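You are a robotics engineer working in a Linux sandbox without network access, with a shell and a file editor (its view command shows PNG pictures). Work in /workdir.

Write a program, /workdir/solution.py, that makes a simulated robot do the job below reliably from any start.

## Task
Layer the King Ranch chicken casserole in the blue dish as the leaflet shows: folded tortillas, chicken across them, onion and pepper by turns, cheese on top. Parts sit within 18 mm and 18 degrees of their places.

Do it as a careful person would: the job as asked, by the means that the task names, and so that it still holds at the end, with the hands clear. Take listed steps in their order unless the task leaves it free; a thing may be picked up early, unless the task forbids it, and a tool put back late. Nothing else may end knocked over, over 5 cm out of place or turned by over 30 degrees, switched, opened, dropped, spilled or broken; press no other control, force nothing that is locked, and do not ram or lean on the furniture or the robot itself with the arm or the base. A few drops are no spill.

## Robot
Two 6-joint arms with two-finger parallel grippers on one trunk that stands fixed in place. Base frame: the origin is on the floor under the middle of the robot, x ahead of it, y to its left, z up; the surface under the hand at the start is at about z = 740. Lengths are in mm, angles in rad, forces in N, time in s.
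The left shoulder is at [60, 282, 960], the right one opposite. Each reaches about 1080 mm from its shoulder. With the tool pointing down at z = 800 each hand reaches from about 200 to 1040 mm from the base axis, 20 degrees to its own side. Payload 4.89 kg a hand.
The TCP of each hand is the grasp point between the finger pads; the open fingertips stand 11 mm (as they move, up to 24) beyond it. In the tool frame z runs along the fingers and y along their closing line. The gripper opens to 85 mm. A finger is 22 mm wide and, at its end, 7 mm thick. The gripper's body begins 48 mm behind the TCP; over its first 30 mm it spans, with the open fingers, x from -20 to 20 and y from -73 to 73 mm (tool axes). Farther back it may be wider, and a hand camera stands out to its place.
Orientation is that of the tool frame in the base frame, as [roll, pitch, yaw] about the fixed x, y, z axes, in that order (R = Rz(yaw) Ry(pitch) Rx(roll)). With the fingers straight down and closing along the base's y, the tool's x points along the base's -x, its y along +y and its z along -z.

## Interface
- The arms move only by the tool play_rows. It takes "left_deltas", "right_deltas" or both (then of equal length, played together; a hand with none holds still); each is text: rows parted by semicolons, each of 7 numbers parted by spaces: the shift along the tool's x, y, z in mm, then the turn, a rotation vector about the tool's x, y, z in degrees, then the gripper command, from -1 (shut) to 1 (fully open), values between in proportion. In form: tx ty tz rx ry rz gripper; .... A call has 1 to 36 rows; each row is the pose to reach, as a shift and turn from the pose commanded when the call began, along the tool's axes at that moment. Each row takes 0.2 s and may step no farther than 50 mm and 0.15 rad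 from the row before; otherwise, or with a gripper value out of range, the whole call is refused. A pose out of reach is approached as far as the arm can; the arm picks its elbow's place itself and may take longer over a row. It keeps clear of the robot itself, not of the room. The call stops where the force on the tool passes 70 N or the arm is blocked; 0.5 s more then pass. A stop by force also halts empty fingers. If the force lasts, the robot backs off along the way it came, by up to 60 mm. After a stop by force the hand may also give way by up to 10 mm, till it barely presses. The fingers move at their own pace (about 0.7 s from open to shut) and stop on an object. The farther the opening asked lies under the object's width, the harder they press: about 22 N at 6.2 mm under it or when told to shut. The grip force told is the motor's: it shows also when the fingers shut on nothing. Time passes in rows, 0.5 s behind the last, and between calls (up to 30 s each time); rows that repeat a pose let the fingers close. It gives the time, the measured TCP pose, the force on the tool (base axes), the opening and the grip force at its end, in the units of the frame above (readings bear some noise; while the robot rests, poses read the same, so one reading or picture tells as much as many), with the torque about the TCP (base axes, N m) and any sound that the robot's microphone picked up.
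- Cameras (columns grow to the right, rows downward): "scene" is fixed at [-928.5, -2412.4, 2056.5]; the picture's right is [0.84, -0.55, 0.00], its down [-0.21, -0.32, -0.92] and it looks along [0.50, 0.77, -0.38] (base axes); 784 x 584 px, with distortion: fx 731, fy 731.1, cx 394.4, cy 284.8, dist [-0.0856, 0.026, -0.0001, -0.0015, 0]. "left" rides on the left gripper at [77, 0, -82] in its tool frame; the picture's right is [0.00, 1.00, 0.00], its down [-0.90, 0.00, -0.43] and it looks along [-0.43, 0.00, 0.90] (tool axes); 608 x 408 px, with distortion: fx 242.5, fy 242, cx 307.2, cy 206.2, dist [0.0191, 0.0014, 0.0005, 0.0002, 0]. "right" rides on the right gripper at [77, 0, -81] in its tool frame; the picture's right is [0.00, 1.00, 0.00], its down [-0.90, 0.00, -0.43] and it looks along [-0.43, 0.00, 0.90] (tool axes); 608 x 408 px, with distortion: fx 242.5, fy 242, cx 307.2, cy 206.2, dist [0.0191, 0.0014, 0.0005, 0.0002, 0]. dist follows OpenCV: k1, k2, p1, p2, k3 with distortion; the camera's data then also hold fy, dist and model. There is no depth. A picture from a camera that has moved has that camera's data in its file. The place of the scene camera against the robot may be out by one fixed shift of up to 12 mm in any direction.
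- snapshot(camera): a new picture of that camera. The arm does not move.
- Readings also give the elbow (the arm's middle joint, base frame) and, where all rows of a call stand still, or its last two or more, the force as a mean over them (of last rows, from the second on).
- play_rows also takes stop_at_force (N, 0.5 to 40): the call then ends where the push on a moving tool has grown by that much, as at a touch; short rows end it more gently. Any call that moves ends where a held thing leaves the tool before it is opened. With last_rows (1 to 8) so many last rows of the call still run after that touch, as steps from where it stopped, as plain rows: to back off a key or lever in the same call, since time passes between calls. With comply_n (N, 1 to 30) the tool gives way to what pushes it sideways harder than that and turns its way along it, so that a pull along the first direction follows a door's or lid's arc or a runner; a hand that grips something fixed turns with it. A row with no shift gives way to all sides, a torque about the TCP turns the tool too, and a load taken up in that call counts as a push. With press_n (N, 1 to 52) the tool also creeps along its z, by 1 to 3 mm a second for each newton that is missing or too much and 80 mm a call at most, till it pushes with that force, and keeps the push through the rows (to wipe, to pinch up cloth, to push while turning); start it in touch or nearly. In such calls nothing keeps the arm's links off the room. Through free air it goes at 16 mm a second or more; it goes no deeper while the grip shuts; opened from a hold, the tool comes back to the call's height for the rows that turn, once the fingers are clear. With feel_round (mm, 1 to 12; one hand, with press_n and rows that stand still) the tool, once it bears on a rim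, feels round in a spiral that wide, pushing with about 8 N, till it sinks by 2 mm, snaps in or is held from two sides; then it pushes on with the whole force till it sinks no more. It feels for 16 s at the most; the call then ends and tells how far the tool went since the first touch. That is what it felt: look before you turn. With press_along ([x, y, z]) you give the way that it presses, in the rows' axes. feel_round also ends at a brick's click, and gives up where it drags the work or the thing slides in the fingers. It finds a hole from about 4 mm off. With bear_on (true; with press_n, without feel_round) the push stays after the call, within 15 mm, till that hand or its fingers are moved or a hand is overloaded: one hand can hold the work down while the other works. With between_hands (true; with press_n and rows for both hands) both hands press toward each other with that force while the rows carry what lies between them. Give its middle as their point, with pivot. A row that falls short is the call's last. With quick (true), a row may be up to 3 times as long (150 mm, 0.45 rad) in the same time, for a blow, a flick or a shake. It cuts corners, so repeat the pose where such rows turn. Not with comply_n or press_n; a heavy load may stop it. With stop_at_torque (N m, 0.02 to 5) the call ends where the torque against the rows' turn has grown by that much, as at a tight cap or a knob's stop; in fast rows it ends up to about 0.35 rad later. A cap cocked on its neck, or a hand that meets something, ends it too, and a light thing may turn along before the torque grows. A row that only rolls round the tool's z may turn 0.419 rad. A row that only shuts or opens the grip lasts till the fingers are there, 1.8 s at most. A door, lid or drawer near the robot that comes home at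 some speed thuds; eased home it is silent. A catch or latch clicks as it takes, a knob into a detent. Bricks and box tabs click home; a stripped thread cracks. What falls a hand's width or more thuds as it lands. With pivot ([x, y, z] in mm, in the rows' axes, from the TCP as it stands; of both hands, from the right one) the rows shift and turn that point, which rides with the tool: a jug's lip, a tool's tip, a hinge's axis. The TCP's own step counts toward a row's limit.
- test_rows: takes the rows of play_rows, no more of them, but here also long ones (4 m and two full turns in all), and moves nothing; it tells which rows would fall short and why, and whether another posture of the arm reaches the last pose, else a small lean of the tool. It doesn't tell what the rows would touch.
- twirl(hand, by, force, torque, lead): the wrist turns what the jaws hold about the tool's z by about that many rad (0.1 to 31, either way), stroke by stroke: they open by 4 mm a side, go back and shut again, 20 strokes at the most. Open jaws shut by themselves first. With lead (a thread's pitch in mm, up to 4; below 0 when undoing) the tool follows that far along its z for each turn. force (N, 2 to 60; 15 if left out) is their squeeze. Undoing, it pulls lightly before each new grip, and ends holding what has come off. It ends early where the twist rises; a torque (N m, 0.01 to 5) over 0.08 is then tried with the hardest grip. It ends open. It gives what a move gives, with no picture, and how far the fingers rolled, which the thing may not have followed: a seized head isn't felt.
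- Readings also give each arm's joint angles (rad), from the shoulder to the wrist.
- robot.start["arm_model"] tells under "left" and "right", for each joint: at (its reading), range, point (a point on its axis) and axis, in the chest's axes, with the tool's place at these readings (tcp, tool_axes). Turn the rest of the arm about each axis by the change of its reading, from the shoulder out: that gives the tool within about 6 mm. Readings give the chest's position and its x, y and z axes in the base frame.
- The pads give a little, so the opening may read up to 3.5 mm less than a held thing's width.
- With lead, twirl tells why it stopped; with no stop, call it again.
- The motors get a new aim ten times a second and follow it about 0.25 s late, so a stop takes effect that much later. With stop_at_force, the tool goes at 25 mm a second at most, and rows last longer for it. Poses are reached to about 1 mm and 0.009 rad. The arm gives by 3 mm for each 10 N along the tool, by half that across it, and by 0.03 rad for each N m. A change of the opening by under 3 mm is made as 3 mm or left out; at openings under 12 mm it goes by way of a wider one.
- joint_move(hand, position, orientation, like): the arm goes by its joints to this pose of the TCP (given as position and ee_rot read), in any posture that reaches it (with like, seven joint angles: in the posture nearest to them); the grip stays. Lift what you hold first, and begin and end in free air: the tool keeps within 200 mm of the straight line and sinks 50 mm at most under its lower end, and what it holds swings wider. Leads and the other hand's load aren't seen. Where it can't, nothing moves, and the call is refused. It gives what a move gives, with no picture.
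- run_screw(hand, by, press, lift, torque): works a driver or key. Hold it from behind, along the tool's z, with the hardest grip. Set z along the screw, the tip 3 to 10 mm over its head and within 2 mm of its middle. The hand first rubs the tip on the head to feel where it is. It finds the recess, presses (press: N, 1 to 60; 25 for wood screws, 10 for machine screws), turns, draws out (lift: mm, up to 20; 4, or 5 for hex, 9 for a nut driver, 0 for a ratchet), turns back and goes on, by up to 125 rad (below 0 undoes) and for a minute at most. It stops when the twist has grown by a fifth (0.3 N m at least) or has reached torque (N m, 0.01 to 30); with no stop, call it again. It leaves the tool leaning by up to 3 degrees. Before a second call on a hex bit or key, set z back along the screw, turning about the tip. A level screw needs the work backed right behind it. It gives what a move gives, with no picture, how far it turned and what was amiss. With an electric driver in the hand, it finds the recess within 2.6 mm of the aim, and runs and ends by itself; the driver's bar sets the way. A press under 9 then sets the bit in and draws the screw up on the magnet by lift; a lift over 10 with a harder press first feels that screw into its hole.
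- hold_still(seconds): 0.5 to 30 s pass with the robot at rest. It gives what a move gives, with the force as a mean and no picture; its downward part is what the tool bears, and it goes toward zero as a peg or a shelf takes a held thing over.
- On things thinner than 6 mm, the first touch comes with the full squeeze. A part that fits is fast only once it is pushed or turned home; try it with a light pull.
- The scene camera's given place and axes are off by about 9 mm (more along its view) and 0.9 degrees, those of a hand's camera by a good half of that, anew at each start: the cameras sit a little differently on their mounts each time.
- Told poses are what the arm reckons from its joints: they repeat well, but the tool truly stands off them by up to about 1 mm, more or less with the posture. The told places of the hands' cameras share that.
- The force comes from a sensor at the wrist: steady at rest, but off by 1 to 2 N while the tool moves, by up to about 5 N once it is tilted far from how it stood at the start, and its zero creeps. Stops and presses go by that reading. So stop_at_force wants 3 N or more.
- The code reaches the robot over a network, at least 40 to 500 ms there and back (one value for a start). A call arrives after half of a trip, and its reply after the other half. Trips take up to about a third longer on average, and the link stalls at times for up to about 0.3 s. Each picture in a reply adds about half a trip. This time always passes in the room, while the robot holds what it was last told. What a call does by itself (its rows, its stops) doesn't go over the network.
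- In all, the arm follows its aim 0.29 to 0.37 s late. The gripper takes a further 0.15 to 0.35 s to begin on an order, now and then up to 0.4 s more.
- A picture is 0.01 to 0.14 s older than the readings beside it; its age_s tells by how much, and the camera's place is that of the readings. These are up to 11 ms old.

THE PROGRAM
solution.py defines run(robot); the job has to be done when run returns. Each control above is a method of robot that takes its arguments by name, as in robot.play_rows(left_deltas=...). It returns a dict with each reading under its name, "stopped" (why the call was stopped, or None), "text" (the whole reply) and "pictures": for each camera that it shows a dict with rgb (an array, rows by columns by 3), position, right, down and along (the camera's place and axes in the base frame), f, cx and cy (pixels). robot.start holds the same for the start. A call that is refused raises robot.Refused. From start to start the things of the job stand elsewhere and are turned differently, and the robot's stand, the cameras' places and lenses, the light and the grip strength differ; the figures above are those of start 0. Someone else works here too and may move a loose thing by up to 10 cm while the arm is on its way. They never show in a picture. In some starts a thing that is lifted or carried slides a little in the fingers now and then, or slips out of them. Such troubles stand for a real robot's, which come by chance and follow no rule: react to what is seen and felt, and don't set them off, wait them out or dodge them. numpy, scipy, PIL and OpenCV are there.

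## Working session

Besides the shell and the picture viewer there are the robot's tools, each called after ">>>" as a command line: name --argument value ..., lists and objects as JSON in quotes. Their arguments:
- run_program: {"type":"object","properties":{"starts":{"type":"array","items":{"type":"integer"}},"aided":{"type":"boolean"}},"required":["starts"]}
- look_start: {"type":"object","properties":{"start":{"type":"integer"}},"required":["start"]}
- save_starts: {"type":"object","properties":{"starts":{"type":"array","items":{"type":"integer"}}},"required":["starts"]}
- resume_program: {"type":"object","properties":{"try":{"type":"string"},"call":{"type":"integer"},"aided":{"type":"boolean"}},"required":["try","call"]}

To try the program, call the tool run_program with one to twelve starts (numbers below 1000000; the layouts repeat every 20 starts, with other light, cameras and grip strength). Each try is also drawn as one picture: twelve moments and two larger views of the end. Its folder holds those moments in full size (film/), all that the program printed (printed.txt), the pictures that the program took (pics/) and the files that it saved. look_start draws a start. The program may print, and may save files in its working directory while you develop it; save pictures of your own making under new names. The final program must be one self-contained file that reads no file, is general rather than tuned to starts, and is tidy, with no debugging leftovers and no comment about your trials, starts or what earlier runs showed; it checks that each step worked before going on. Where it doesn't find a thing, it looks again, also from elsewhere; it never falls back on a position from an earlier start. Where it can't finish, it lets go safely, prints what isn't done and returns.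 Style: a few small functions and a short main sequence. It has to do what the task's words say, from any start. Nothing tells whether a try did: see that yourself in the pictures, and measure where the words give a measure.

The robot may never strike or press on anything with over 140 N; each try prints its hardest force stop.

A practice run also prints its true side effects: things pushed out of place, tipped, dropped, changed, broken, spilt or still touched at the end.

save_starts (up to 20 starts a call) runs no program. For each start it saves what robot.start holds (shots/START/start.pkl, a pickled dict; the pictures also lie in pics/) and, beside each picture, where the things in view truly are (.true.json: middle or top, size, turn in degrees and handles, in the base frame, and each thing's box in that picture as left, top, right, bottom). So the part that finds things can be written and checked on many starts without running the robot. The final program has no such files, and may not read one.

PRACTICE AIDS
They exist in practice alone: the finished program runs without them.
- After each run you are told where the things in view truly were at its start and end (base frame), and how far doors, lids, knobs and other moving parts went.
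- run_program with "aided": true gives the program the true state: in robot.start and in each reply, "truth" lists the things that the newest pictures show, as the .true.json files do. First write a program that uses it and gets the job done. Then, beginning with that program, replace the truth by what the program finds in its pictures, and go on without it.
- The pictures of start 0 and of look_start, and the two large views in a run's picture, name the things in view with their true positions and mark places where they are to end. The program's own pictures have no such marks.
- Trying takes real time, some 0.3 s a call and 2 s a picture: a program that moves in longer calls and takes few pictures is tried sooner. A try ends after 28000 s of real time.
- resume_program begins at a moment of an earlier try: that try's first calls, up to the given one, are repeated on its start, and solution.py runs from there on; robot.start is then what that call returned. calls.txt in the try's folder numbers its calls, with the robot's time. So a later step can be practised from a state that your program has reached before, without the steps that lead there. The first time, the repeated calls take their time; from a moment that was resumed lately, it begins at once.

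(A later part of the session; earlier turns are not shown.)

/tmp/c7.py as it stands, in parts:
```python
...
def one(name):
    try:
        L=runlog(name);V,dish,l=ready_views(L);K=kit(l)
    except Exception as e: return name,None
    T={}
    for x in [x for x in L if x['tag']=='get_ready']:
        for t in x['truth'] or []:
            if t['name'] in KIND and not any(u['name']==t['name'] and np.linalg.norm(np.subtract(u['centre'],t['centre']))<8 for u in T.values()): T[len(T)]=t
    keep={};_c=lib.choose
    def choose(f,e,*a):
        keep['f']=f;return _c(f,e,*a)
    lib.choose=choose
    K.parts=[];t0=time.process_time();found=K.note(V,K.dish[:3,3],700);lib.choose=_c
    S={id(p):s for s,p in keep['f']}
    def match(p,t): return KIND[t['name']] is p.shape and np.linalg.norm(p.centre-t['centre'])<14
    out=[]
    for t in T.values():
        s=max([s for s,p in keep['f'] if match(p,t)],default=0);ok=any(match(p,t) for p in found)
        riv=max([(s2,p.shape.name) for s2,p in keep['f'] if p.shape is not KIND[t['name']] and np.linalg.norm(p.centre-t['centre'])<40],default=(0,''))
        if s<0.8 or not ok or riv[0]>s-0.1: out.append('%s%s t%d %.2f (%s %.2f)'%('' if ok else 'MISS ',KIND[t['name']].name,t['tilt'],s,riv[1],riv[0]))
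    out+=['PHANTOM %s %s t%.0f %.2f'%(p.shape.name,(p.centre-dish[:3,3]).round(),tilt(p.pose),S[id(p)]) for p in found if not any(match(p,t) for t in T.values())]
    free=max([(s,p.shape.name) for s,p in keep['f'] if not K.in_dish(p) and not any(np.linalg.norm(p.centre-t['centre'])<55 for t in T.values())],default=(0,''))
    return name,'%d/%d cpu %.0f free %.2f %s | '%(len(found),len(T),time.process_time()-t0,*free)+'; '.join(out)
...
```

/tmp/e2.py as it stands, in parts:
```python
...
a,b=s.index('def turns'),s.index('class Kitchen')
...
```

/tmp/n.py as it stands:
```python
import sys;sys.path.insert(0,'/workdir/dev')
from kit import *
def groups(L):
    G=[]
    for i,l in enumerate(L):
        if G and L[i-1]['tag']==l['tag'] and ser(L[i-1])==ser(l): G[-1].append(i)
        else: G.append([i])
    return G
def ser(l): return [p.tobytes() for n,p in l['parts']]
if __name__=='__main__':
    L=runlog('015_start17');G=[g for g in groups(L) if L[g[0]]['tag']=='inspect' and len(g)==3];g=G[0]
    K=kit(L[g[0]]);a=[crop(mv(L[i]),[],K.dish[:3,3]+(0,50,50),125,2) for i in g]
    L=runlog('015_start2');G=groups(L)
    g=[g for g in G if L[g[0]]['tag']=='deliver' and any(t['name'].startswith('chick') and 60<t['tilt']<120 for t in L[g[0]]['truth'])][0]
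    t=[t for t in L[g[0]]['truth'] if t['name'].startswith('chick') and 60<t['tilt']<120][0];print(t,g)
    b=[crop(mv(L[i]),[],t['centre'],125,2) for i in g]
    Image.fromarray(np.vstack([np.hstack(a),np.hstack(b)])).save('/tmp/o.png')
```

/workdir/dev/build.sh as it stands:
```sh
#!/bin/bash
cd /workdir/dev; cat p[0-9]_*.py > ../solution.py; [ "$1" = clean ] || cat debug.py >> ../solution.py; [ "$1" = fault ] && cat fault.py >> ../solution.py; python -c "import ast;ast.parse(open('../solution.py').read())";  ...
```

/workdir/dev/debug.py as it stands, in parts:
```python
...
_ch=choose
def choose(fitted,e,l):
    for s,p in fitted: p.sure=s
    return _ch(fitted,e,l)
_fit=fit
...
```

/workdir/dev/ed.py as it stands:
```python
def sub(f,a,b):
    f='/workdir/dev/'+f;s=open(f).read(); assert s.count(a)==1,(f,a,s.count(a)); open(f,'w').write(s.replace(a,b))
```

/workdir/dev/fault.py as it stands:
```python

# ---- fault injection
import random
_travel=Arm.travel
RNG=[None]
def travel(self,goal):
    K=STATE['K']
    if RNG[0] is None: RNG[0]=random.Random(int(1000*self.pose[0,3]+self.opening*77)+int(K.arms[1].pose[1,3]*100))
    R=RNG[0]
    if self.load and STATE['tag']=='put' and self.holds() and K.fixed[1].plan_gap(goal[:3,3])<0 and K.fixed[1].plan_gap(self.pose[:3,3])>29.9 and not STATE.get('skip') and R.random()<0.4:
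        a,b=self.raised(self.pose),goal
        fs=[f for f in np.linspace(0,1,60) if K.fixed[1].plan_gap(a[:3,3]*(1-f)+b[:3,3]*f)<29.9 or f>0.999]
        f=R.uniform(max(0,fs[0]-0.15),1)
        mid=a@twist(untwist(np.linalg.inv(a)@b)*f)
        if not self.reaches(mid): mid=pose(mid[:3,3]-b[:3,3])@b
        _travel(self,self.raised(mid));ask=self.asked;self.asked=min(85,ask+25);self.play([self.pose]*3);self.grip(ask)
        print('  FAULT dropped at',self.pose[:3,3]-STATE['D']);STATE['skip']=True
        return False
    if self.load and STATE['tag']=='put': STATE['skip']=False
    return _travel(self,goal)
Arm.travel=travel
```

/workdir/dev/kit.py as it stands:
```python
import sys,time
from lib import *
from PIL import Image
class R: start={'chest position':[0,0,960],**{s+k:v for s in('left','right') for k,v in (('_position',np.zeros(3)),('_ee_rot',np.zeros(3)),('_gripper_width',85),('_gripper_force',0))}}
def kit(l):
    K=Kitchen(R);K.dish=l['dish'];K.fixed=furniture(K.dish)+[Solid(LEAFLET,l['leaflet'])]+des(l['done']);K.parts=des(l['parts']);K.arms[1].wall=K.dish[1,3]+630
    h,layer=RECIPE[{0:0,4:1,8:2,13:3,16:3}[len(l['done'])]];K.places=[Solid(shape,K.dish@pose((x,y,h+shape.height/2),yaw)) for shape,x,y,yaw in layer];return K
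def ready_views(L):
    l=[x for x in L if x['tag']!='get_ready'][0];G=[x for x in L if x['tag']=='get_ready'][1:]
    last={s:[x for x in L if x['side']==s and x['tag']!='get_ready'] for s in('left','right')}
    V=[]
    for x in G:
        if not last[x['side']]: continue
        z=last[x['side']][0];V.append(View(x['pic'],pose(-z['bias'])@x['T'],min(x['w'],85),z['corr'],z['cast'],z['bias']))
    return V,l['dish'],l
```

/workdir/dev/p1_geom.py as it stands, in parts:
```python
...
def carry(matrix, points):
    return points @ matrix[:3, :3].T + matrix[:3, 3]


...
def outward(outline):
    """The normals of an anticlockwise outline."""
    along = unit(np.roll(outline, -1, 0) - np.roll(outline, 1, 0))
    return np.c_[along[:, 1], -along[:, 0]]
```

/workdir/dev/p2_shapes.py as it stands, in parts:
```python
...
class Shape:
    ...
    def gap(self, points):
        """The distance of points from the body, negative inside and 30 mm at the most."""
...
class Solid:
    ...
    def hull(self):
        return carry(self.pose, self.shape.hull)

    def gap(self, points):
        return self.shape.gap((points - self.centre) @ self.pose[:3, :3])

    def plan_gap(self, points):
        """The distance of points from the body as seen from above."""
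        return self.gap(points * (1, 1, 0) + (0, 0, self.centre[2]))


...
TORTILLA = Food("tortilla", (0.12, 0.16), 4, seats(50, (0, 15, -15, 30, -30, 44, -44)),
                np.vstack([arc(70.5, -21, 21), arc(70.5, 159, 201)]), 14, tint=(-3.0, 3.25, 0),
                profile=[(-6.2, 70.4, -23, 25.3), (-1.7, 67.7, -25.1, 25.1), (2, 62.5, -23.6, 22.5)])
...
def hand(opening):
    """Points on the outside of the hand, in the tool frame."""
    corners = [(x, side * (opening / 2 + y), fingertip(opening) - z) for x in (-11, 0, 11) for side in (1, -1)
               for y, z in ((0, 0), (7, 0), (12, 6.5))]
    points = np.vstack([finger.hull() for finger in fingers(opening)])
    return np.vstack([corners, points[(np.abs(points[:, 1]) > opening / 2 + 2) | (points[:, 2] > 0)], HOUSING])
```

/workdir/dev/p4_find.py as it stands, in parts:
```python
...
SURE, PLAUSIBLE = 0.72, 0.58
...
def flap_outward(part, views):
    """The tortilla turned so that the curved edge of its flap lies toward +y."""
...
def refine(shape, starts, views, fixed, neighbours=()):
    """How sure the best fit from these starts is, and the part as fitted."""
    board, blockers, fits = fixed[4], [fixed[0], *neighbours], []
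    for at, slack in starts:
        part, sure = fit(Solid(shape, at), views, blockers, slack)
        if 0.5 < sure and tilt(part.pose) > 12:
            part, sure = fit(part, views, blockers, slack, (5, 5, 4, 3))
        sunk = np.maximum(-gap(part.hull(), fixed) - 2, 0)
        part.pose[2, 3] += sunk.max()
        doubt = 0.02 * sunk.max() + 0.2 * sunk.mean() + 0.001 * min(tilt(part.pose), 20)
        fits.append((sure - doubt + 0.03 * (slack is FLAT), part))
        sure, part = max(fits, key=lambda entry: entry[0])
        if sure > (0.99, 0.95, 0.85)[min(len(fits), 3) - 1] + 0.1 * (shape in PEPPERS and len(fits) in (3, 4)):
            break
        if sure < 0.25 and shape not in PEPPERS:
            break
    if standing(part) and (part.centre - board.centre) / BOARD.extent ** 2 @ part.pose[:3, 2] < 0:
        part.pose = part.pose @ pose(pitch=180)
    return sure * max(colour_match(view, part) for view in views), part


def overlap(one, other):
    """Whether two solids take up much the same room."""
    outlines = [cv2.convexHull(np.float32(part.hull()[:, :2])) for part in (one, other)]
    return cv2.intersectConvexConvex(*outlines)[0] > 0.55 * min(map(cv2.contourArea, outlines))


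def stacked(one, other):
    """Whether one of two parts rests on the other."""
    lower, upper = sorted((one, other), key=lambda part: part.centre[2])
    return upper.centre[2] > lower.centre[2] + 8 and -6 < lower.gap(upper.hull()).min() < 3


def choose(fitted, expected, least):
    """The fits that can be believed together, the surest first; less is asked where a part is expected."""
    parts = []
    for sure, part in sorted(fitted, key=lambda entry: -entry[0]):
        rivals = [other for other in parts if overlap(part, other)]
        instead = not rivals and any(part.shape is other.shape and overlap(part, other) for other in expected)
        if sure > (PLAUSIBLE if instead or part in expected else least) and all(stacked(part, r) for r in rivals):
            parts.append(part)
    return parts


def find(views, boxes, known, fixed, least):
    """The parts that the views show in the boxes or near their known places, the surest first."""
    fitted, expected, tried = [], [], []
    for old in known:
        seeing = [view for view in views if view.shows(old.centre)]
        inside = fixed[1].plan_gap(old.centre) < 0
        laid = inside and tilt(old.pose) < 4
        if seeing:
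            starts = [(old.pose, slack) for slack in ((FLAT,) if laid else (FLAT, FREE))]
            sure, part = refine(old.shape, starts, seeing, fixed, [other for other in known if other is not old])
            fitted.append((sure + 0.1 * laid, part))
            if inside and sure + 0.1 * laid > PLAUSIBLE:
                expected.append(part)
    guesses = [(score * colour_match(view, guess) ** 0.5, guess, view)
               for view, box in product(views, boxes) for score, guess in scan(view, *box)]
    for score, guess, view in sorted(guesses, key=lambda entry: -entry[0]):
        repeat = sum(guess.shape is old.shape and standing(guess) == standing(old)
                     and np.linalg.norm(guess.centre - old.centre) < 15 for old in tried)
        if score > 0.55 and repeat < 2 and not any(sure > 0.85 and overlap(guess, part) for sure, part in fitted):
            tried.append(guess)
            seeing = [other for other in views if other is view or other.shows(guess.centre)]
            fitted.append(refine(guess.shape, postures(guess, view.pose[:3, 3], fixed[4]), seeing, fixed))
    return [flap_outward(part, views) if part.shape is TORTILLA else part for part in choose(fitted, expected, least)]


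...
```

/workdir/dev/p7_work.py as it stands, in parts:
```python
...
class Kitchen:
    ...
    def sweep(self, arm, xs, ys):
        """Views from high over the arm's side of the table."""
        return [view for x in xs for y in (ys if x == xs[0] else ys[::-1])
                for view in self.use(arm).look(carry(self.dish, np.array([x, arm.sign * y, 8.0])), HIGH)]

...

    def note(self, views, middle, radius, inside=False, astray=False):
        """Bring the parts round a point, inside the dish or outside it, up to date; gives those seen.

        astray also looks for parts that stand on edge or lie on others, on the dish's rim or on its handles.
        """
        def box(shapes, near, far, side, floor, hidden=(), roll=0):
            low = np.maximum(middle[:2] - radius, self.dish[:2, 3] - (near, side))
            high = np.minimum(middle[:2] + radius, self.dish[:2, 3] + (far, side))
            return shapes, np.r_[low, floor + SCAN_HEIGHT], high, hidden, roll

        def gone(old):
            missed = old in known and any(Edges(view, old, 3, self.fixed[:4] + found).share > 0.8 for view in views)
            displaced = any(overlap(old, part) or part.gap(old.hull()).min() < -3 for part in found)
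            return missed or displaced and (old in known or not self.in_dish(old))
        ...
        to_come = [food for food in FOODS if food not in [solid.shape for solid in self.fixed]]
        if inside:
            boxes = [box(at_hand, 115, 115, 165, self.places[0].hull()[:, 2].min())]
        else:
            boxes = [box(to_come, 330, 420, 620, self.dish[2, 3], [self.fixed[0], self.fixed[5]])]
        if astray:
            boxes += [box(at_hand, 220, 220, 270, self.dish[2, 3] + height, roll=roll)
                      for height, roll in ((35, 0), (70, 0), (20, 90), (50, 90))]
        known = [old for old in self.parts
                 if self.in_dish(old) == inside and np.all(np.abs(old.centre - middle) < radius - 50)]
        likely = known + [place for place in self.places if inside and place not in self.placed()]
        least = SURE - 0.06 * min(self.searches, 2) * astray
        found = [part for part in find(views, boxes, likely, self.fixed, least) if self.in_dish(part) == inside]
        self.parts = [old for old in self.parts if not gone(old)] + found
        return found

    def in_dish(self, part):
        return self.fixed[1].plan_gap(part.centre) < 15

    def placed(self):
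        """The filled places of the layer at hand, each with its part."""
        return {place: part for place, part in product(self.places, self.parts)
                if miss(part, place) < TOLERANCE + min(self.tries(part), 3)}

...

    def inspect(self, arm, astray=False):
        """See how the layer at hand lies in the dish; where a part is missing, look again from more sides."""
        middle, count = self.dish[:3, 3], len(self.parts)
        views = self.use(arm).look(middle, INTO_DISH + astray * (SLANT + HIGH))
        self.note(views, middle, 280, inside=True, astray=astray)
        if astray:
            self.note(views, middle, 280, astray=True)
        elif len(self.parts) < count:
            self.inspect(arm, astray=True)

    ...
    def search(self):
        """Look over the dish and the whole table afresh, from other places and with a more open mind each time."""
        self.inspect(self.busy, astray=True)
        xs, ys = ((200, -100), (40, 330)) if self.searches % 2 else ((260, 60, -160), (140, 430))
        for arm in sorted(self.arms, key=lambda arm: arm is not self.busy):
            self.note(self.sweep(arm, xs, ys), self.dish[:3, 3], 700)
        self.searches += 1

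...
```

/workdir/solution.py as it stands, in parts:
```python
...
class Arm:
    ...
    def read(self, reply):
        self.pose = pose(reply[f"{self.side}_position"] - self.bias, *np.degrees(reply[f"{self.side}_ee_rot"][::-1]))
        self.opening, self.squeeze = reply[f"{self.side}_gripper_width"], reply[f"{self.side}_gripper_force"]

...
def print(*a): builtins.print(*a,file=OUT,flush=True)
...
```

View /tmp/c2.png

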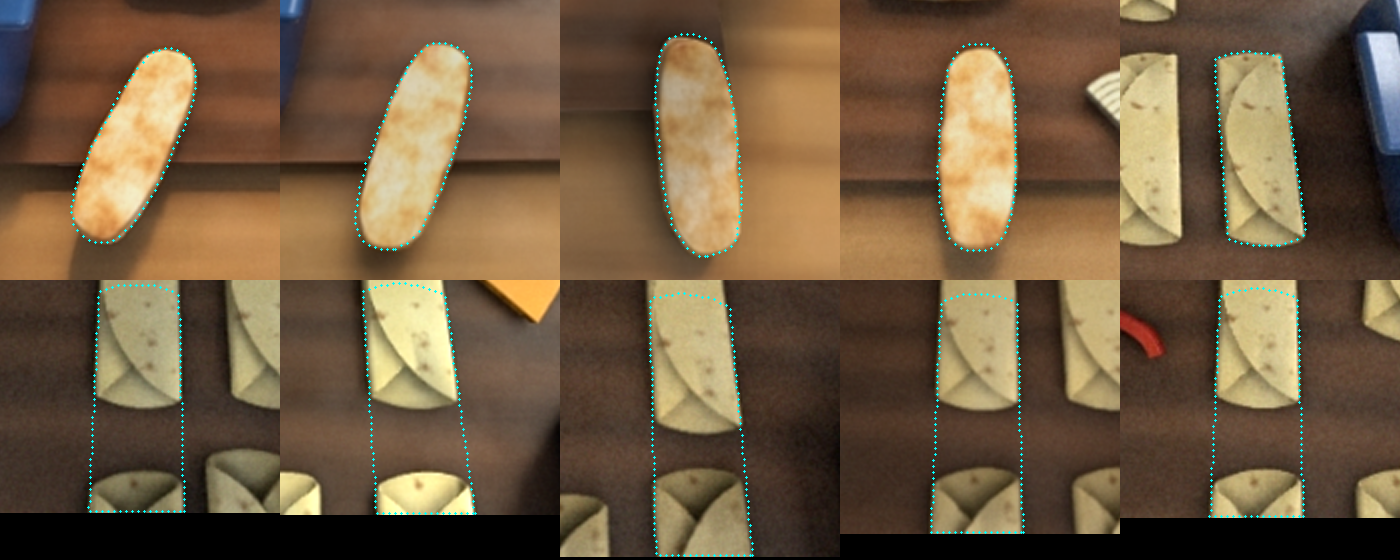

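```bash
cd /workdir/dev; python - <<'E'
from ed import sub
sub('p4_find.py','''        sunk = np.maximum(-gap(part.hull(), fixed) - 2, 0)
''','''        sunk = np.maximum(-gap(part.hull(), fixed) - (2 if fixed[1].plan_gap(part.centre) < 0 else 4), 0)
''')
sub('p4_find.py','''def choose(fitted, expected, least):
    """The fits that can be believed together, the surest first; less is asked where a part is expected."""
    parts = []
    for sure, part in sorted(fitted, key=lambda entry: -entry[0]):
        rivals = [other for other in parts if overlap(part, other)]
        instead = not rivals and any(part.shape is other.shape and overlap(part, other) for other in expected)
        if sure > (PLAUSIBLE if instead or part in expected else least) and all(stacked(part, r) for r in rivals):
            parts.append(part)
    return parts


def find(views, boxes, known, fixed, least):
    """The parts that the views show in the boxes or near their known places, the surest first."""
''','''def clash(one, other):
    """Whether one part would have to pass through the other."""
    core = np.insert(one.shape.outline - 4 * outward(one.shape.outline), 2, 0, 1)
    return np.mean(other.gap(carry(one.pose, core)) < -2) > 0.1


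def choose(fitted, expected):
    """The fits that can be believed together; a long outline counts for more, and less is asked of an expected part."""
    parts = []
    for sure, part in sorted(fitted, key=lambda entry: -entry[0] - len(entry[1].shape.outline) / 1500):
        rivals = [other for other in parts if overlap(part, other)]
        instead = not rivals and any(part.shape is other.shape and overlap(part, other) for other in expected)
        possible = all(stacked(part, other) for other in rivals) and not any(clash(part, other) for other in parts)
        if possible and sure > (PLAUSIBLE if instead or part in expected else SURE):
            parts.append(part)
    return parts


def find(views, boxes, known, fixed, favour):
    """The parts that the views show in the boxes or near their known places; favour gives some foods a head start."""
''')
sub('p4_find.py','''    return [flap_outward(part, views) if part.shape is TORTILLA else part for part in choose(fitted, expected, least)]
''','''    parts = choose([(sure + favour.get(part.shape, 0), part) for sure, part in fitted], expected)
    return [flap_outward(part, views) if part.shape is TORTILLA else part for part in parts]
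''')
sub('p7_work.py','''    def note(self, views, middle, radius, inside=False, astray=False):''','''    def note(self, views, middle, radius, inside=False, astray=False, favour=0):''')
sub('p7_work.py','''or on its handles.
''','''or on its handles.
        favour lowers the bar for the foods of the layer at hand.
''')
sub('p7_work.py','''        known = [old for old in self.parts
                 if self.in_dish(old) == inside and np.all(np.abs(old.centre - middle) < radius - 50)]
        likely = known + [place for place in self.places if inside and place not in self.placed()]
        least = SURE - 0.06 * min(self.searches, 2) * astray
        found = [part for part in find(views, boxes, likely, self.fixed, least) if self.in_dish(part) == inside]
''','''        known = [old for old in self.parts
                 if self.in_dish(old) == inside and (inside or np.all(np.abs(old.centre - middle) < radius - 50))]
        likely = known + [place for place in self.places if inside and place not in self.placed()]
        found = [part for part in find(views, boxes, likely, self.fixed, dict.fromkeys(at_hand, favour))
                 if self.in_dish(part) == inside]
''')
sub('p7_work.py','''    def inspect(self, arm, astray=False):''','''    def inspect(self, arm, astray=False, favour=0):''')
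sub('p7_work.py','''        self.note(views, middle, 280, inside=True, astray=astray)
        if astray:
            self.note(views, middle, 280, astray=True)
''','''        self.note(views, middle, 280, inside=True, astray=astray, favour=favour)
        if astray:
            self.note(views, middle, 280, astray=True, favour=favour)
''')
sub('p7_work.py','''        self.inspect(self.busy, astray=True)
        xs, ys = ((200, -100), (40, 330)) if self.searches % 2 else ((260, 60, -160), (140, 430))
        for arm in sorted(self.arms, key=lambda arm: arm is not self.busy):
            self.note(self.sweep(arm, xs, ys), self.dish[:3, 3], 700)
''','''        favour = 0.05 * min(self.searches, 2)
        self.inspect(self.busy, astray=True, favour=favour)
        xs, ys = ((200, -100), (40, 330)) if self.searches % 2 else ((260, 60, -160), (140, 430))
        for arm in sorted(self.arms, key=lambda arm: arm is not self.busy):
            self.note(self.sweep(arm, xs, ys), self.dish[:3, 3], 700, favour=favour + 0.05)
''')
sub('debug.py','''def choose(fitted,e,l):
    for s,p in fitted: p.sure=s
    return _ch(fitted,e,l)''','''def choose(fitted,e):
    for s,p in fitted: p.sure=s
    return _ch(fitted,e)''')
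sub('/tmp/c7.py',"if not K.in_dish(p) and not any(np.linalg.norm(p.centre-t['centre'])<55 for t in T.values())]","if not K.in_dish(p) and not any(np.linalg.norm(p.centre-t['centre'])<14 for t in T.values()) and not any(clash(p,q) or overlap(p,q) for q in found)]")
E
awk 'length>120{print FILENAME": "FNR": "length}' p*.py; cat /tmp/a4.py; (python /tmp/c7.py '01[2-9]*' '02*' > /tmp/c7_new.txt 2>&1 &) ; sleep 560; cut -c1-200 /tmp/c7_new.txt
```

```text
# replay all inspections: compare with the truth
import sys;sys.path.insert(0,'/workdir/dev');sys.path.insert(0,'/tmp')
from kit import *
from n import groups
import glob,os
from multiprocessing import Pool
def one(name):
    out=[]
    try: L=runlog(name)
    except Exception: return out
    for g in groups(L):
        l=L[g[0]]
        if l['tag']!='inspect' or l.get('leaflet') is None or not l['truth']: continue
        K=kit(l);V=[mv(L[i]) for i in g];ast=len(g)>2
        T=[t for t in L[g[-1]]['truth'] if t['name'] in KIND and KIND[t['name']] in [p.shape for p in K.places] and K.fixed[1].plan_gap(np.array(t['centre']))<15]
        F=K.note(V,K.dish[:3,3],280,inside=True,astray=ast)
        F=[p for p in K.parts if K.in_dish(p)];msg=[]
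        for t in T:
            c=[p for p in F if p.shape is KIND[t['name']] and np.linalg.norm(p.centre-t['centre'])<7 and abs(tilt(p.pose)-min(t['tilt'],180-t['tilt']))<10]
            if c: F.remove(c[0])
            else: msg.append('MISS %s %s t%d'%(t['name'][:7],np.array(t['centre'])-K.dish[:3,3],t['tilt']))
        for p in F: msg.append('EXTRA %s %s t%.0f %.2f'%(p.shape.name[:7],p.centre-K.dish[:3,3],tilt(p.pose),getattr(p,'sure',-1)))
        out.append((name,l['n'],len(g),msg))
    return out
names=sorted(os.path.basename(p) for pat in sys.argv[1:] for p in glob.glob('/workdir/runs/'+pat))
with Pool(2) as P_: R=sum(P_.map(one,names,1),[])
print(len(R),'inspections',sum(bool(r[3]) for r in R),'bad')
for r in R:
    if r[3]: print(*r[:3],' | '.join(r[3])[:210])
012_start5 16/16 cpu 48 free 0.67 tortilla | tortilla t27 0.83 (onion 0.83)
012_start6 16/16 cpu 32 free 0.65 tortilla | 
014_start18 16/16 cpu 29 free 0.64 tortilla | 
014_start19 16/16 cpu 33 free 0.70 tortilla | 
015_start15 16/16 cpu 33 free 0.71 tortilla | 
015_start17 16/16 cpu 37 free 0.63 tortilla | 
015_start2 16/16 cpu 29 free 0.65 tortilla | 
015_start7 16/16 cpu 23 free 0.67 tortilla | 
016_start13 16/16 cpu 13 free 0.64 tortilla | 
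016_start9 16/16 cpu 11 free 0.51 tortilla | 
017_start24 16/16 cpu 39 free 0.71 tortilla | chicken t0 0.74 (onion 0.64)
017_start25 16/16 cpu 36 free 0.67 tortilla | tortilla t27 0.84 (onion 0.81)
017_start26 16/16 cpu 35 free 0.67 tortilla | 
017_start28 16/16 cpu 37 free 0.66 tortilla | 
017_start29 16/16 cpu 27 free 0.55 tortilla | 
017_start30 16/16 cpu 31 free 0.66 tortilla | 
017_start31 16/16 cpu 40 free 0.64 tortilla | 
017_start33 16/16 cpu 37 free 0.65 tortilla | chicken t0 0.75 (onion 0.73)
018_start20 16/16 cpu 19 free 0.68 tortilla | 
019_start22 16/16 cpu 31 free 0.67 tortilla | 
020_start27 16/16 cpu 33 free 0.70 tortilla | 
020_start32 16/16 cpu 35 free 0.68 tortilla | 
020_start35 16/16 cpu 36 free 0.66 tortilla | 
020_start37 16/16 cpu 42 free 0.64 tortilla | 
021_start53 16/16 cpu 29 free 0.66 tortilla | 
022_start41 16/16 cpu 45 free 0.65 tortilla | 
022_start43 16/16 cpu 42 free 0.66 tortilla | 
022_start45 16/16 cpu 43 free 0.65 tortilla | tortilla t27 0.80 (onion 0.82)
022_start49 16/16 cpu 35 free 0.54 tortilla | 
022_start54 16/16 cpu 29 free 0.65 tortilla | 
022_start56 16/16 cpu 29 free 0.71 tortilla | chicken t12 0.73 ( 0.00)Traceback (most recent call last):
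  File "<stdin>", line 82, in <module>
  File "/workdir/dev/ed.py", line 2, in sub
    f='/workdir/dev/'+f;s=open(f).read(); assert s.count(a)==1,(f,a,s.count(a)); open(f,'w').write(s.replace(a,b))
                          ~~~~^^^
FileNotFoundError: [Errno 2] No such file or directory: '/workdir/dev//tmp/c7.py'
```

```bash
cd /workdir/dev; python - <<'E'
from ed import sub
sub('p4_find.py','''        if score > 0.55 and repeat < 2 and not any(sure > 0.85 and overlap(guess, part) for sure, part in fitted):
''','''        taken = any(sure > 0.85 + favour.get(guess.shape, 0) and overlap(guess, part) for sure, part in fitted)
        if score > 0.55 and repeat < 2 and not taken:
''')
E
(python /tmp/a4.py '020*' '022_start45' '022_start41' > /tmp/a4_new.txt 2>&1; echo done >> /tmp/a4_new.txt) & 
for i in $(seq 57); do sleep 10; grep -q ^done /tmp/a4_new.txt && break; done; cat /tmp/a4_new.txt
```

```text
123 inspections 5 bad
020_start27 134 4 MISS chicken [ -19.5 -136.6   81. ] t0 | EXTRA chicken [ -16.6 -140.6   75.2] t2 -1.00
020_start27 158 2 MISS chicken [ -19.5 -136.6   81. ] t0
020_start27 186 2 MISS chicken [ -19.5 -136.6   81. ] t0
020_start37 266 4 MISS chicken [ -25.7 -136.5   81. ] t0 | EXTRA chicken [ -24.3 -135.4   86.7] t23 -1.00
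020_start37 317 4 MISS chicken [ -20.7 -142.5   81. ] t0 | EXTRA chicken [ -19.3 -142.    85.6] t20 -1.00
done
```

```bash
cd /workdir/dev; ./build.sh; awk 'length>120{print FILENAME": "FNR": "length}' p*.py
```

```text
1294 ../solution.py
```

>>> run_program --starts '[45,65]' --aided true

```text
start 45: the program ran to its end; ended at 929 s after 404 calls; force stops 0; side effects: none; picture: runs/023_start45/film.png
truly, at the start (base frame, mm): folded tortilla middle [565.0, 245.0, 761.0], turned -90.0 degrees; folded tortilla middle [565.0, 325.0, 761.0], turned -90.0 degrees; folded tortilla middle [735.0, 245.0, 761.0], turned -90.0 degrees; folded tortilla middle [840.0, 366.0, 757.0], turned -179.0 degrees; chicken piece middle [530.0, -236.0, 763.0], turned -90.0 degrees; chicken piece middle [607.0, -261.0, 763.0], turned -94.0 degrees; chicken piece middle [690.0, -236.0, 763.0], turned -90.0 degrees; chicken piece middle [770.0, -236.0, 763.0], turned -90.0 degrees; half onion slice middle [450.0, -204.0, 754.0], turned 5.0 degrees; half onion slice middle [654.0, -408.0, 756.0], turned -144.0 degrees; half onion slice middle [791.0, -359.0, 761.0], turned 141.0 degrees; green pepper strip middle [509.0, 414.0, 761.0], turned 169.0 degrees; red pepper strip middle [753.0, 340.0, 761.0], turned -40.0 degrees; cheese slice middle [781.0, 150.0, 759.0], turned -4.0 degrees; cheese slice middle [714.0, 33.0, 759.0], turned 96.0 degrees; cheese slice middle [790.0, -47.0, 759.0], turned -73.0 degrees
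truly, at the end (base frame, mm): folded tortilla middle [580.0, 53.0, 769.0], turned -90.0 degrees; folded tortilla middle [580.0, 113.0, 769.0], turned -90.0 degrees; folded tortilla middle [579.0, -72.0, 769.0], turned -90.0 degrees; folded tortilla middle [581.0, -11.0, 769.0], turned -89.0 degrees; chicken piece middle [545.0, 82.0, 785.0], turned -90.0 degrees; chicken piece middle [545.0, -43.0, 785.0], turned -90.0 degrees; chicken piece middle [614.0, -43.0, 785.0], turned -90.0 degrees; chicken piece middle [611.0, 82.0, 785.0], turned -90.0 degrees; half onion slice middle [578.0, 20.0, 801.0], turned -88.0 degrees; half onion slice middle [580.0, -77.0, 801.0], turned -89.0 degrees; half onion slice middle [577.0, 117.0, 801.0], turned -90.0 degrees; green pepper strip middle [581.0, 67.0, 801.0], turned -90.0 degrees; red pepper strip middle [580.0, -27.0, 801.0], turned -90.0 degrees; cheese slice middle [581.0, -67.0, 813.0], turned 90.0 degrees; cheese slice middle [579.0, 20.0, 813.0], turned 90.0 degrees; cheese slice middle [579.0, 107.0, 813.0], turned -90.0 degrees

start 65: the program ran to its end; ended at 907 s after 407 calls; force stops 0; side effects: none; picture: runs/023_start65/film.png
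truly, at the start (base frame, mm): folded tortilla middle [565.0, 245.0, 761.0], turned -90.0 degrees; folded tortilla middle [565.0, 325.0, 761.0], turned -90.0 degrees; folded tortilla middle [735.0, 245.0, 761.0], turned -90.0 degrees; folded tortilla middle [840.0, 366.0, 757.0], turned -179.0 degrees; chicken piece middle [530.0, -236.0, 763.0], turned -90.0 degrees; chicken piece middle [607.0, -261.0, 763.0], turned -94.0 degrees; chicken piece middle [690.0, -236.0, 763.0], turned -90.0 degrees; chicken piece middle [770.0, -236.0, 763.0], turned -90.0 degrees; half onion slice middle [450.0, -204.0, 754.0], turned 5.0 degrees; half onion slice middle [654.0, -408.0, 756.0], turned -144.0 degrees; half onion slice middle [791.0, -359.0, 761.0], turned 141.0 degrees; green pepper strip middle [509.0, 414.0, 761.0], turned 169.0 degrees; red pepper strip middle [753.0, 340.0, 761.0], turned -40.0 degrees; cheese slice middle [781.0, 150.0, 759.0], turned -4.0 degrees; cheese slice middle [714.0, 33.0, 759.0], turned 96.0 degrees; cheese slice middle [790.0, -47.0, 759.0], turned -73.0 degrees
truly, at the end (base frame, mm): folded tortilla middle [582.0, -12.0, 769.0], turned -90.0 degrees; folded tortilla middle [581.0, 114.0, 769.0], turned -90.0 degrees; folded tortilla middle [581.0, -72.0, 769.0], turned -90.0 degrees; folded tortilla middle [581.0, 53.0, 769.0], turned -90.0 degrees; chicken piece middle [615.0, 83.0, 785.0], turned -91.0 degrees; chicken piece middle [546.0, -41.0, 785.0], turned -90.0 degrees; chicken piece middle [546.0, 82.0, 785.0], turned -90.0 degrees; chicken piece middle [612.0, -42.0, 785.0], turned -91.0 degrees; half onion slice middle [582.0, 20.0, 801.0], turned -90.0 degrees; half onion slice middle [579.0, -78.0, 801.0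], turned -90.0 degrees; half onion slice middle [580.0, 116.0, 801.0], turned -90.0 degrees; green pepper strip middle [581.0, 69.0, 801.0], turned -90.0 degrees; red pepper strip middle [580.0, -26.0, 801.0], turned -90.0 degrees; cheese slice middle [579.0, -65.0, 813.0], turned 90.0 degrees; cheese slice middle [580.0, 21.0, 813.0], turned 90.0 degrees; cheese slice middle [580.0, 107.0, 813.0], turned -90.0 degrees
```

```bash
cd /workdir; for s in 45 65; do echo == $s; grep -E "SLID|STOP|False|GONE|SEARCH|REGRASP|> None|put None|RESULT|Trace|Error|DRAG|Not fin|END" runs/023_start$s/log.txt | cut -c1-140; done; cd dev; ./build.sh clean; cd ..; grep -n -i -E "truth|print\(|open\(|pickle|debug|trial|todo|\.start|aided" solution.py; python - <<'E'
import ast,collections,re
src=open('/workdir/solution.py').read();t=ast.parse(src)
words=collections.Counter(re.findall(r'[A-Za-z_]\w*',src))
defs=[n.name for n in ast.walk(t) if isinstance(n,(ast.FunctionDef,ast.ClassDef))]+[n.id for n in ast.walk(t) if isinstance(n,ast.Name) and isinstance(n.ctx,ast.Store)]+[n.attr for n in ast.walk(t) if isinstance(n,ast.Attribute) and isinstance(n.ctx,ast.Store)]+[a.arg for n in ast.walk(t) if isinstance(n,ast.arguments) for a in n.args]
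print('used once:',sorted({d for d in defs if words[d]==1}))
print('longest:',sorted(((n.end_lineno-n.lineno+1,n.name) for n in ast.walk(t) if isinstance(n,ast.FunctionDef)),reverse=True)[:8])
E
grep -n "^#" solution.py | cut -c1-130
```

```text
== 45
  pick False last 0.09 6.3
   STOP 68 drag stopped in row 13 (left hand): the force on the tool changed by as muc [841.2, 366.6, 789.8] [0.6, -0.4, 0.8] 0.0 19.6
  DRAG True tortilla@[285.7 346.2 755.4] y-89 t28 cpu 5
  plan 1 tortilla@[ -0. -32. 769.] y-0 t0 -> None cpu 3
  plan 1 tortilla@[ -0. -32. 769.] y-0 t0 -> None cpu 2
   STOP 125 drag stopped in row 14 (left hand): the force on the tool changed by as muc [861.8, 367.4, 777.6] [-0.1, -0.2, 1.0] 0.0 14.5
  DRAG True tortilla@[306.5 346.8 745. ] y-90 t5 cpu 2
   inhand err [-1.9  0.3 -4.2] yaw 0 tilt 1 0 SLID
RESULT worst 4 []
END t=929 cpu=140
== 65
   STOP 80 drag stopped in row 11 (left hand): the force on the tool changed by as muc [839.7, 366.9, 790.4] [0.8, 0.1, 1.7] 0.0 27.6
  DRAG True tortilla@[305.2 345.9 754.7] y-89 t27 cpu 5
  pick False last 0.15 2.3
#136 t=307 examine GONE tortilla@[-15.1 224.6 760.1] y0 t1 None None
RESULT worst 5 []
END t=907 cpu=159
1191 ../solution.py
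624:        self.base = np.add(robot.start["chest position"], (60, 420 * self.sign, 0))
628:        self.read(robot.start)
1190:        print(f"Not finished: {trouble}. Still to be laid: {', '.join(left)}.")
used once: []
longest: [(32, 'note'), (28, 'plan_release'), (27, 'plan_grasp'), (25, 'scan'), (25, 'find'), (25, '__init__'), (22, 'lay'), (21, 'grasp_options')]
16:# ---------------------------------------------------------------- geometry
86:# ---------------------------------------------------------------- shapes
178:# Each food has its length along x; onion and pepper bulge toward -y, a tortilla's flap opens to +y.
204:# The leaflet's layers: the height of the layer's underside over the dish's foot, and each
205:# part's x, y and turn about the dish's middle. Places next to a wall come first.
244:# ---------------------------------------------------------------- seeing
404:# ---------------------------------------------------------------- finding
595:# ---------------------------------------------------------------- moving
730:# ---------------------------------------------------------------- planning
879:# ---------------------------------------------------------------- the work
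```

>>> run_program --starts '[100,102,104,106,108]'

```text
start 100: the program ran to its end; ended at 844 s after 359 calls; force stops 0; side effects: none; picture: runs/024_start100/film.png
truly, at the start (base frame, mm): folded tortilla middle [565.0, 295.0, 761.0], turned -90.0 degrees; folded tortilla middle [565.0, 375.0, 761.0], turned -90.0 degrees; folded tortilla middle [735.0, 295.0, 761.0], turned -90.0 degrees; folded tortilla middle [776.0, 383.0, 761.0], turned 89.0 degrees; chicken piece middle [437.0, -189.0, 749.0], turned 81.0 degrees; chicken piece middle [610.0, -186.0, 763.0], turned -90.0 degrees; chicken piece middle [690.0, -186.0, 763.0], turned -90.0 degrees; chicken piece middle [770.0, -186.0, 763.0], turned -90.0 degrees; half onion slice middle [532.0, -233.0, 761.0], turned 170.0 degrees; half onion slice middle [650.0, -298.0, 761.0], turned -90.0 degrees; half onion slice middle [840.0, -224.0, 757.0], turned 10.0 degrees; green pepper strip middle [564.0, 487.0, 758.0], turned -169.0 degrees; red pepper strip middle [793.0, 493.0, 757.0], turned -52.0 degrees; cheese slice middle [805.0, 185.0, 759.0], turned 30.0 degrees; cheese slice middle [763.0, 74.0, 759.0], turned 180.0 degrees; cheese slice middle [803.0, -53.0, 759.0], turned 107.0 degrees
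truly, at the end (base frame, mm): folded tortilla middle [581.0, 40.0, 769.0], turned -90.0 degrees; folded tortilla middle [580.0, 164.0, 769.0], turned -91.0 degrees; folded tortilla middle [580.0, -23.0, 769.0], turned -90.0 degrees; folded tortilla middle [577.0, 102.0, 769.0], turned -90.0 degrees; chicken piece middle [546.0, 8.0, 785.0], turned 90.0 degrees; chicken piece middle [547.0, 132.0, 785.0], turned -90.0 degrees; chicken piece middle [615.0, 132.0, 785.0], turned -91.0 degrees; chicken piece middle [612.0, 8.0, 785.0], turned -90.0 degrees; half onion slice middle [582.0, -26.0, 801.0], turned -90.0 degrees; half onion slice middle [581.0, 169.0, 801.0], turned -91.0 degrees; half onion slice middle [580.0, 73.0, 801.0], turned -91.0 degrees; green pepper strip middle [579.0, 119.0, 801.0], turned -92.0 degrees; red pepper strip middle [580.0, 25.0, 801.0], turned -85.0 degrees; cheese slice middle [579.0, 71.0, 813.0], turned 90.0 degrees; cheese slice middle [581.0, -17.0, 813.0], turned -90.0 degrees; cheese slice middle [582.0, 157.0, 813.0], turned 90.0 degrees

start 102: the program ran to its end; ended at 932 s after 394 calls; force stops 0; side effects: none; picture: runs/024_start102/film.png
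truly, at the start (base frame, mm): folded tortilla middle [565.0, 245.0, 761.0], turned -90.0 degrees; folded tortilla middle [565.0, 325.0, 761.0], turned -90.0 degrees; folded tortilla middle [735.0, 245.0, 761.0], turned -90.0 degrees; folded tortilla middle [774.0, 399.0, 761.0], turned -177.0 degrees; chicken piece middle [493.0, -265.0, 763.0], turned -10.0 degrees; chicken piece middle [610.0, -236.0, 763.0], turned -90.0 degrees; chicken piece middle [690.0, -236.0, 763.0], turned -90.0 degrees; chicken piece middle [770.0, -236.0, 763.0], turned -90.0 degrees; half onion slice middle [462.0, -397.0, 756.0], turned -137.0 degrees; half onion slice middle [635.0, -375.0, 761.0], turned 69.0 degrees; half onion slice middle [826.0, -385.0, 761.0], turned -72.0 degrees; green pepper strip middle [531.0, 387.0, 761.0], turned 107.0 degrees; red pepper strip middle [650.0, 406.0, 761.0], turned -128.0 degrees; cheese slice middle [787.0, 141.0, 759.0], turned 83.0 degrees; cheese slice middle [806.0, 34.0, 759.0], turned -114.0 degrees; cheese slice middle [745.0, -111.0, 759.0], turned 126.0 degrees
truly, at the end (base frame, mm): folded tortilla middle [580.0, -13.0, 769.0], turned -90.0 degrees; folded tortilla middle [580.0, 112.0, 769.0], turned -90.0 degrees; folded tortilla middle [580.0, 51.0, 769.0], turned -90.0 degrees; folded tortilla middle [578.0, -73.0, 769.0], turned -90.0 degrees; chicken piece middle [613.0, 82.0, 785.0], turned -88.0 degrees; chicken piece middle [613.0, -43.0, 785.0], turned -90.0 degrees; chicken piece middle [545.0, -42.0, 785.0], turned -90.0 degrees; chicken piece middle [546.0, 82.0, 785.0], turned -90.0 degrees; half onion slice middle [581.0, 21.0, 801.0], turned -90.0 degrees; half onion slice middle [579.0, -77.0, 801.0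], turned -89.0 degrees; half onion slice middle [579.0, 117.0, 801.0], turned -89.0 degrees; green pepper strip middle [577.0, 67.0, 801.0], turned -91.0 degrees; red pepper strip middle [580.0, -31.0, 801.0], turned -90.0 degrees; cheese slice middle [579.0, 20.0, 813.0], turned 90.0 degrees; cheese slice middle [580.0, -68.0, 813.0], turned -90.0 degrees; cheese slice middle [580.0, 108.0, 813.0], turned 90.0 degrees

start 104: the program ran to its end; ended at 1257 s after 404 calls; force stops 0; side effects: kr tortilla2 broken; picture: runs/024_start104/film.png
truly, at the start (base frame, mm): folded tortilla middle [675.0, 310.0, 761.0], turned 92.0 degrees; folded tortilla middle [665.0, 375.0, 761.0], turned -90.0 degrees; folded tortilla middle [835.0, 295.0, 761.0], turned -90.0 degrees; folded tortilla middle [835.0, 375.0, 761.0], turned -90.0 degrees; chicken piece middle [585.0, -153.0, 763.0], turned 158.0 degrees; chicken piece middle [710.0, -186.0, 763.0], turned -90.0 degrees; chicken piece middle [790.0, -186.0, 763.0], turned -90.0 degrees; chicken piece middle [883.0, -176.0, 763.0], turned -109.0 degrees; half onion slice middle [560.0, -342.0, 759.0], turned -68.0 degrees; half onion slice middle [806.0, -334.0, 761.0], turned 162.0 degrees; half onion slice middle [926.0, -292.0, 761.0], turned -71.0 degrees; green pepper strip middle [649.0, 474.0, 761.0], turned -58.0 degrees; red pepper strip middle [842.0, 496.0, 747.0], turned -106.0 degrees; cheese slice middle [865.0, 205.0, 759.0], turned -127.0 degrees; cheese slice middle [837.0, 63.0, 759.0], turned -126.0 degrees; cheese slice middle [845.0, -55.0, 759.0], turned -10.0 degrees
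truly, at the end (base frame, mm): folded tortilla middle [681.0, -22.0, 769.0], turned -90.0 degrees; folded tortilla middle [680.0, 103.0, 769.0], turned -91.0 degrees; folded tortilla middle [835.0, 295.0, 761.0], turned -90.0 degrees; folded tortilla middle [680.0, 164.0, 769.0], turned -90.0 degrees; chicken piece middle [585.0, -153.0, 763.0], turned 158.0 degrees; chicken piece middle [710.0, -186.0, 763.0], turned -90.0 degrees; chicken piece middle [790.0, -186.0, 763.0], turned -90.0 degrees; chicken piece middle [883.0, -176.0, 763.0], turned -109.0 degrees; half onion slice middle [560.0, -342.0, 759.0], turned -68.0 degrees; half onion slice middle [806.0, -334.0, 761.0], turned 162.0 degrees; half onion slice middle [926.0, -292.0, 761.0], turned -71.0 degrees; green pepper strip middle [649.0, 474.0, 761.0], turned -58.0 degrees; red pepper strip middle [842.0, 496.0, 747.0], turned -106.0 degrees; cheese slice middle [865.0, 205.0, 759.0], turned -127.0 degrees; cheese slice middle [837.0, 63.0, 759.0], turned -126.0 degrees; cheese slice middle [845.0, -55.0, 759.0], turned -10.0 degrees
Not finished: no tortilla could be brought to its place. Still to be laid: tortilla, chicken, onion, green pepper, red pepper, cheese.

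start 106: the program ran to its end; ended at 1740 s after 765 calls; force stops 0; side effects: none; picture: runs/024_start106/film.png
truly, at the start (base frame, mm): folded tortilla middle [565.0, 195.0, 761.0], turned -90.0 degrees; folded tortilla middle [485.0, 273.0, 761.0], turned 83.0 degrees; folded tortilla middle [735.0, 195.0, 761.0], turned -90.0 degrees; folded tortilla middle [735.0, 275.0, 761.0], turned -90.0 degrees; chicken piece middle [506.0, -301.0, 763.0], turned 28.0 degrees; chicken piece middle [610.0, -286.0, 763.0], turned -90.0 degrees; chicken piece middle [690.0, -286.0, 763.0], turned -90.0 degrees; chicken piece middle [788.0, -324.0, 763.0], turned 152.0 degrees; half onion slice middle [466.0, -451.0, 758.0], turned 17.0 degrees; half onion slice middle [650.0, -398.0, 761.0], turned -90.0 degrees; half onion slice middle [832.0, -449.0, 758.0], turned -8.0 degrees; green pepper strip middle [482.0, 368.0, 761.0], turned 110.0 degrees; red pepper strip middle [700.0, 368.0, 761.0], turned 101.0 degrees; cheese slice middle [763.0, 98.0, 759.0], turned 139.0 degrees; cheese slice middle [819.0, -31.0, 759.0], turned -96.0 degrees; cheese slice middle [788.0, -124.0, 759.0], turned 8.0 degrees
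truly, at the end (base frame, mm): folded tortilla middle [580.0, -62.0, 769.0], turned -90.0 degrees; folded tortilla middle [577.0, 62.0, 769.0], turned -90.0 degrees; folded tortilla middle [580.0, -124.0, 769.0], turned -89.0 degrees; folded tortilla middle [580.0, 2.0, 769.0], turned -90.0 degrees; chicken piece middle [615.0, 32.0, 785.0], turned 92.0 degrees; chicken piece middle [547.0, 32.0, 785.0], turned -90.0 degrees; chicken piece middle [614.0, -92.0, 785.0], turned -91.0 degrees; chicken piece middle [546.0, -90.0, 785.0], turned 90.0 degrees; half onion slice middle [581.0, -31.0, 801.0], turned -90.0 degrees; half onion slice middle [580.0, -127.0, 801.0], turned -89.0 degrees; half onion slice middle [581.0, 60.0, 801.0], turned -90.0 degrees; green pepper strip middle [578.0, 17.0, 801.0], turned -90.0 degrees; red pepper strip middle [578.0, -81.0, 801.0], turned -91.0 degrees; cheese slice middle [581.0, 58.0, 813.0], turned 90.0 degrees; cheese slice middle [581.0, -118.0, 813.0], turned -90.0 degrees
Not finished: no cheese could be brought to its place. Still to be laid: cheese.

start 108: the program ran to its end; ended at 898 s after 368 calls; force stops 0; side effects: none; picture: runs/024_start108/film.png
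truly, at the start (base frame, mm): folded tortilla middle [500.0, 299.0, 761.0], turned 84.0 degrees; folded tortilla middle [565.0, 375.0, 761.0], turned -90.0 degrees; folded tortilla middle [735.0, 295.0, 761.0], turned -90.0 degrees; folded tortilla middle [735.0, 375.0, 761.0], turned -90.0 degrees; chicken piece middle [502.0, -203.0, 763.0], turned 158.0 degrees; chicken piece middle [610.0, -186.0, 763.0], turned -90.0 degrees; chicken piece middle [690.0, -186.0, 763.0], turned -90.0 degrees; chicken piece middle [806.0, -221.0, 763.0], turned 25.0 degrees; half onion slice middle [505.0, -334.0, 761.0], turned -72.0 degrees; half onion slice middle [649.0, -324.0, 761.0], turned 174.0 degrees; half onion slice middle [840.0, -340.0, 756.0], turned 173.0 degrees; green pepper strip middle [496.0, 489.0, 758.0], turned -139.0 degrees; red pepper strip middle [764.0, 467.0, 761.0], turned -96.0 degrees; cheese slice middle [785.0, 178.0, 759.0], turned -90.0 degrees; cheese slice middle [785.0, 70.0, 759.0], turned -90.0 degrees; cheese slice middle [717.0, -23.0, 759.0], turned -99.0 degrees
truly, at the end (base frame, mm): folded tortilla middle [579.0, -20.0, 769.0], turned -90.0 degrees; folded tortilla middle [580.0, 164.0, 769.0], turned -91.0 degrees; folded tortilla middle [580.0, 38.0, 769.0], turned -89.0 degrees; folded tortilla middle [581.0, 103.0, 769.0], turned -90.0 degrees; chicken piece middle [615.0, 131.0, 785.0], turned 90.0 degrees; chicken piece middle [614.0, 8.0, 785.0], turned -90.0 degrees; chicken piece middle [545.0, 9.0, 785.0], turned -90.0 degrees; chicken piece middle [545.0, 133.0, 785.0], turned 90.0 degrees; half onion slice middle [581.0, 166.0, 801.0], turned -90.0 degrees; half onion slice middle [579.0, -23.0, 801.0],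 turned -90.0 degrees; half onion slice middle [580.0, 70.0, 801.0], turned -90.0 degrees; green pepper strip middle [581.0, 119.0, 801.0], turned -88.0 degrees; red pepper strip middle [579.0, 20.0, 801.0], turned -91.0 degrees; cheese slice middle [580.0, -19.0, 813.0], turned -90.0 degrees; cheese slice middle [579.0, 157.0, 813.0], turned -90.0 degrees; cheese slice middle [579.0, 70.0, 813.0], turned -90.0 degrees
```

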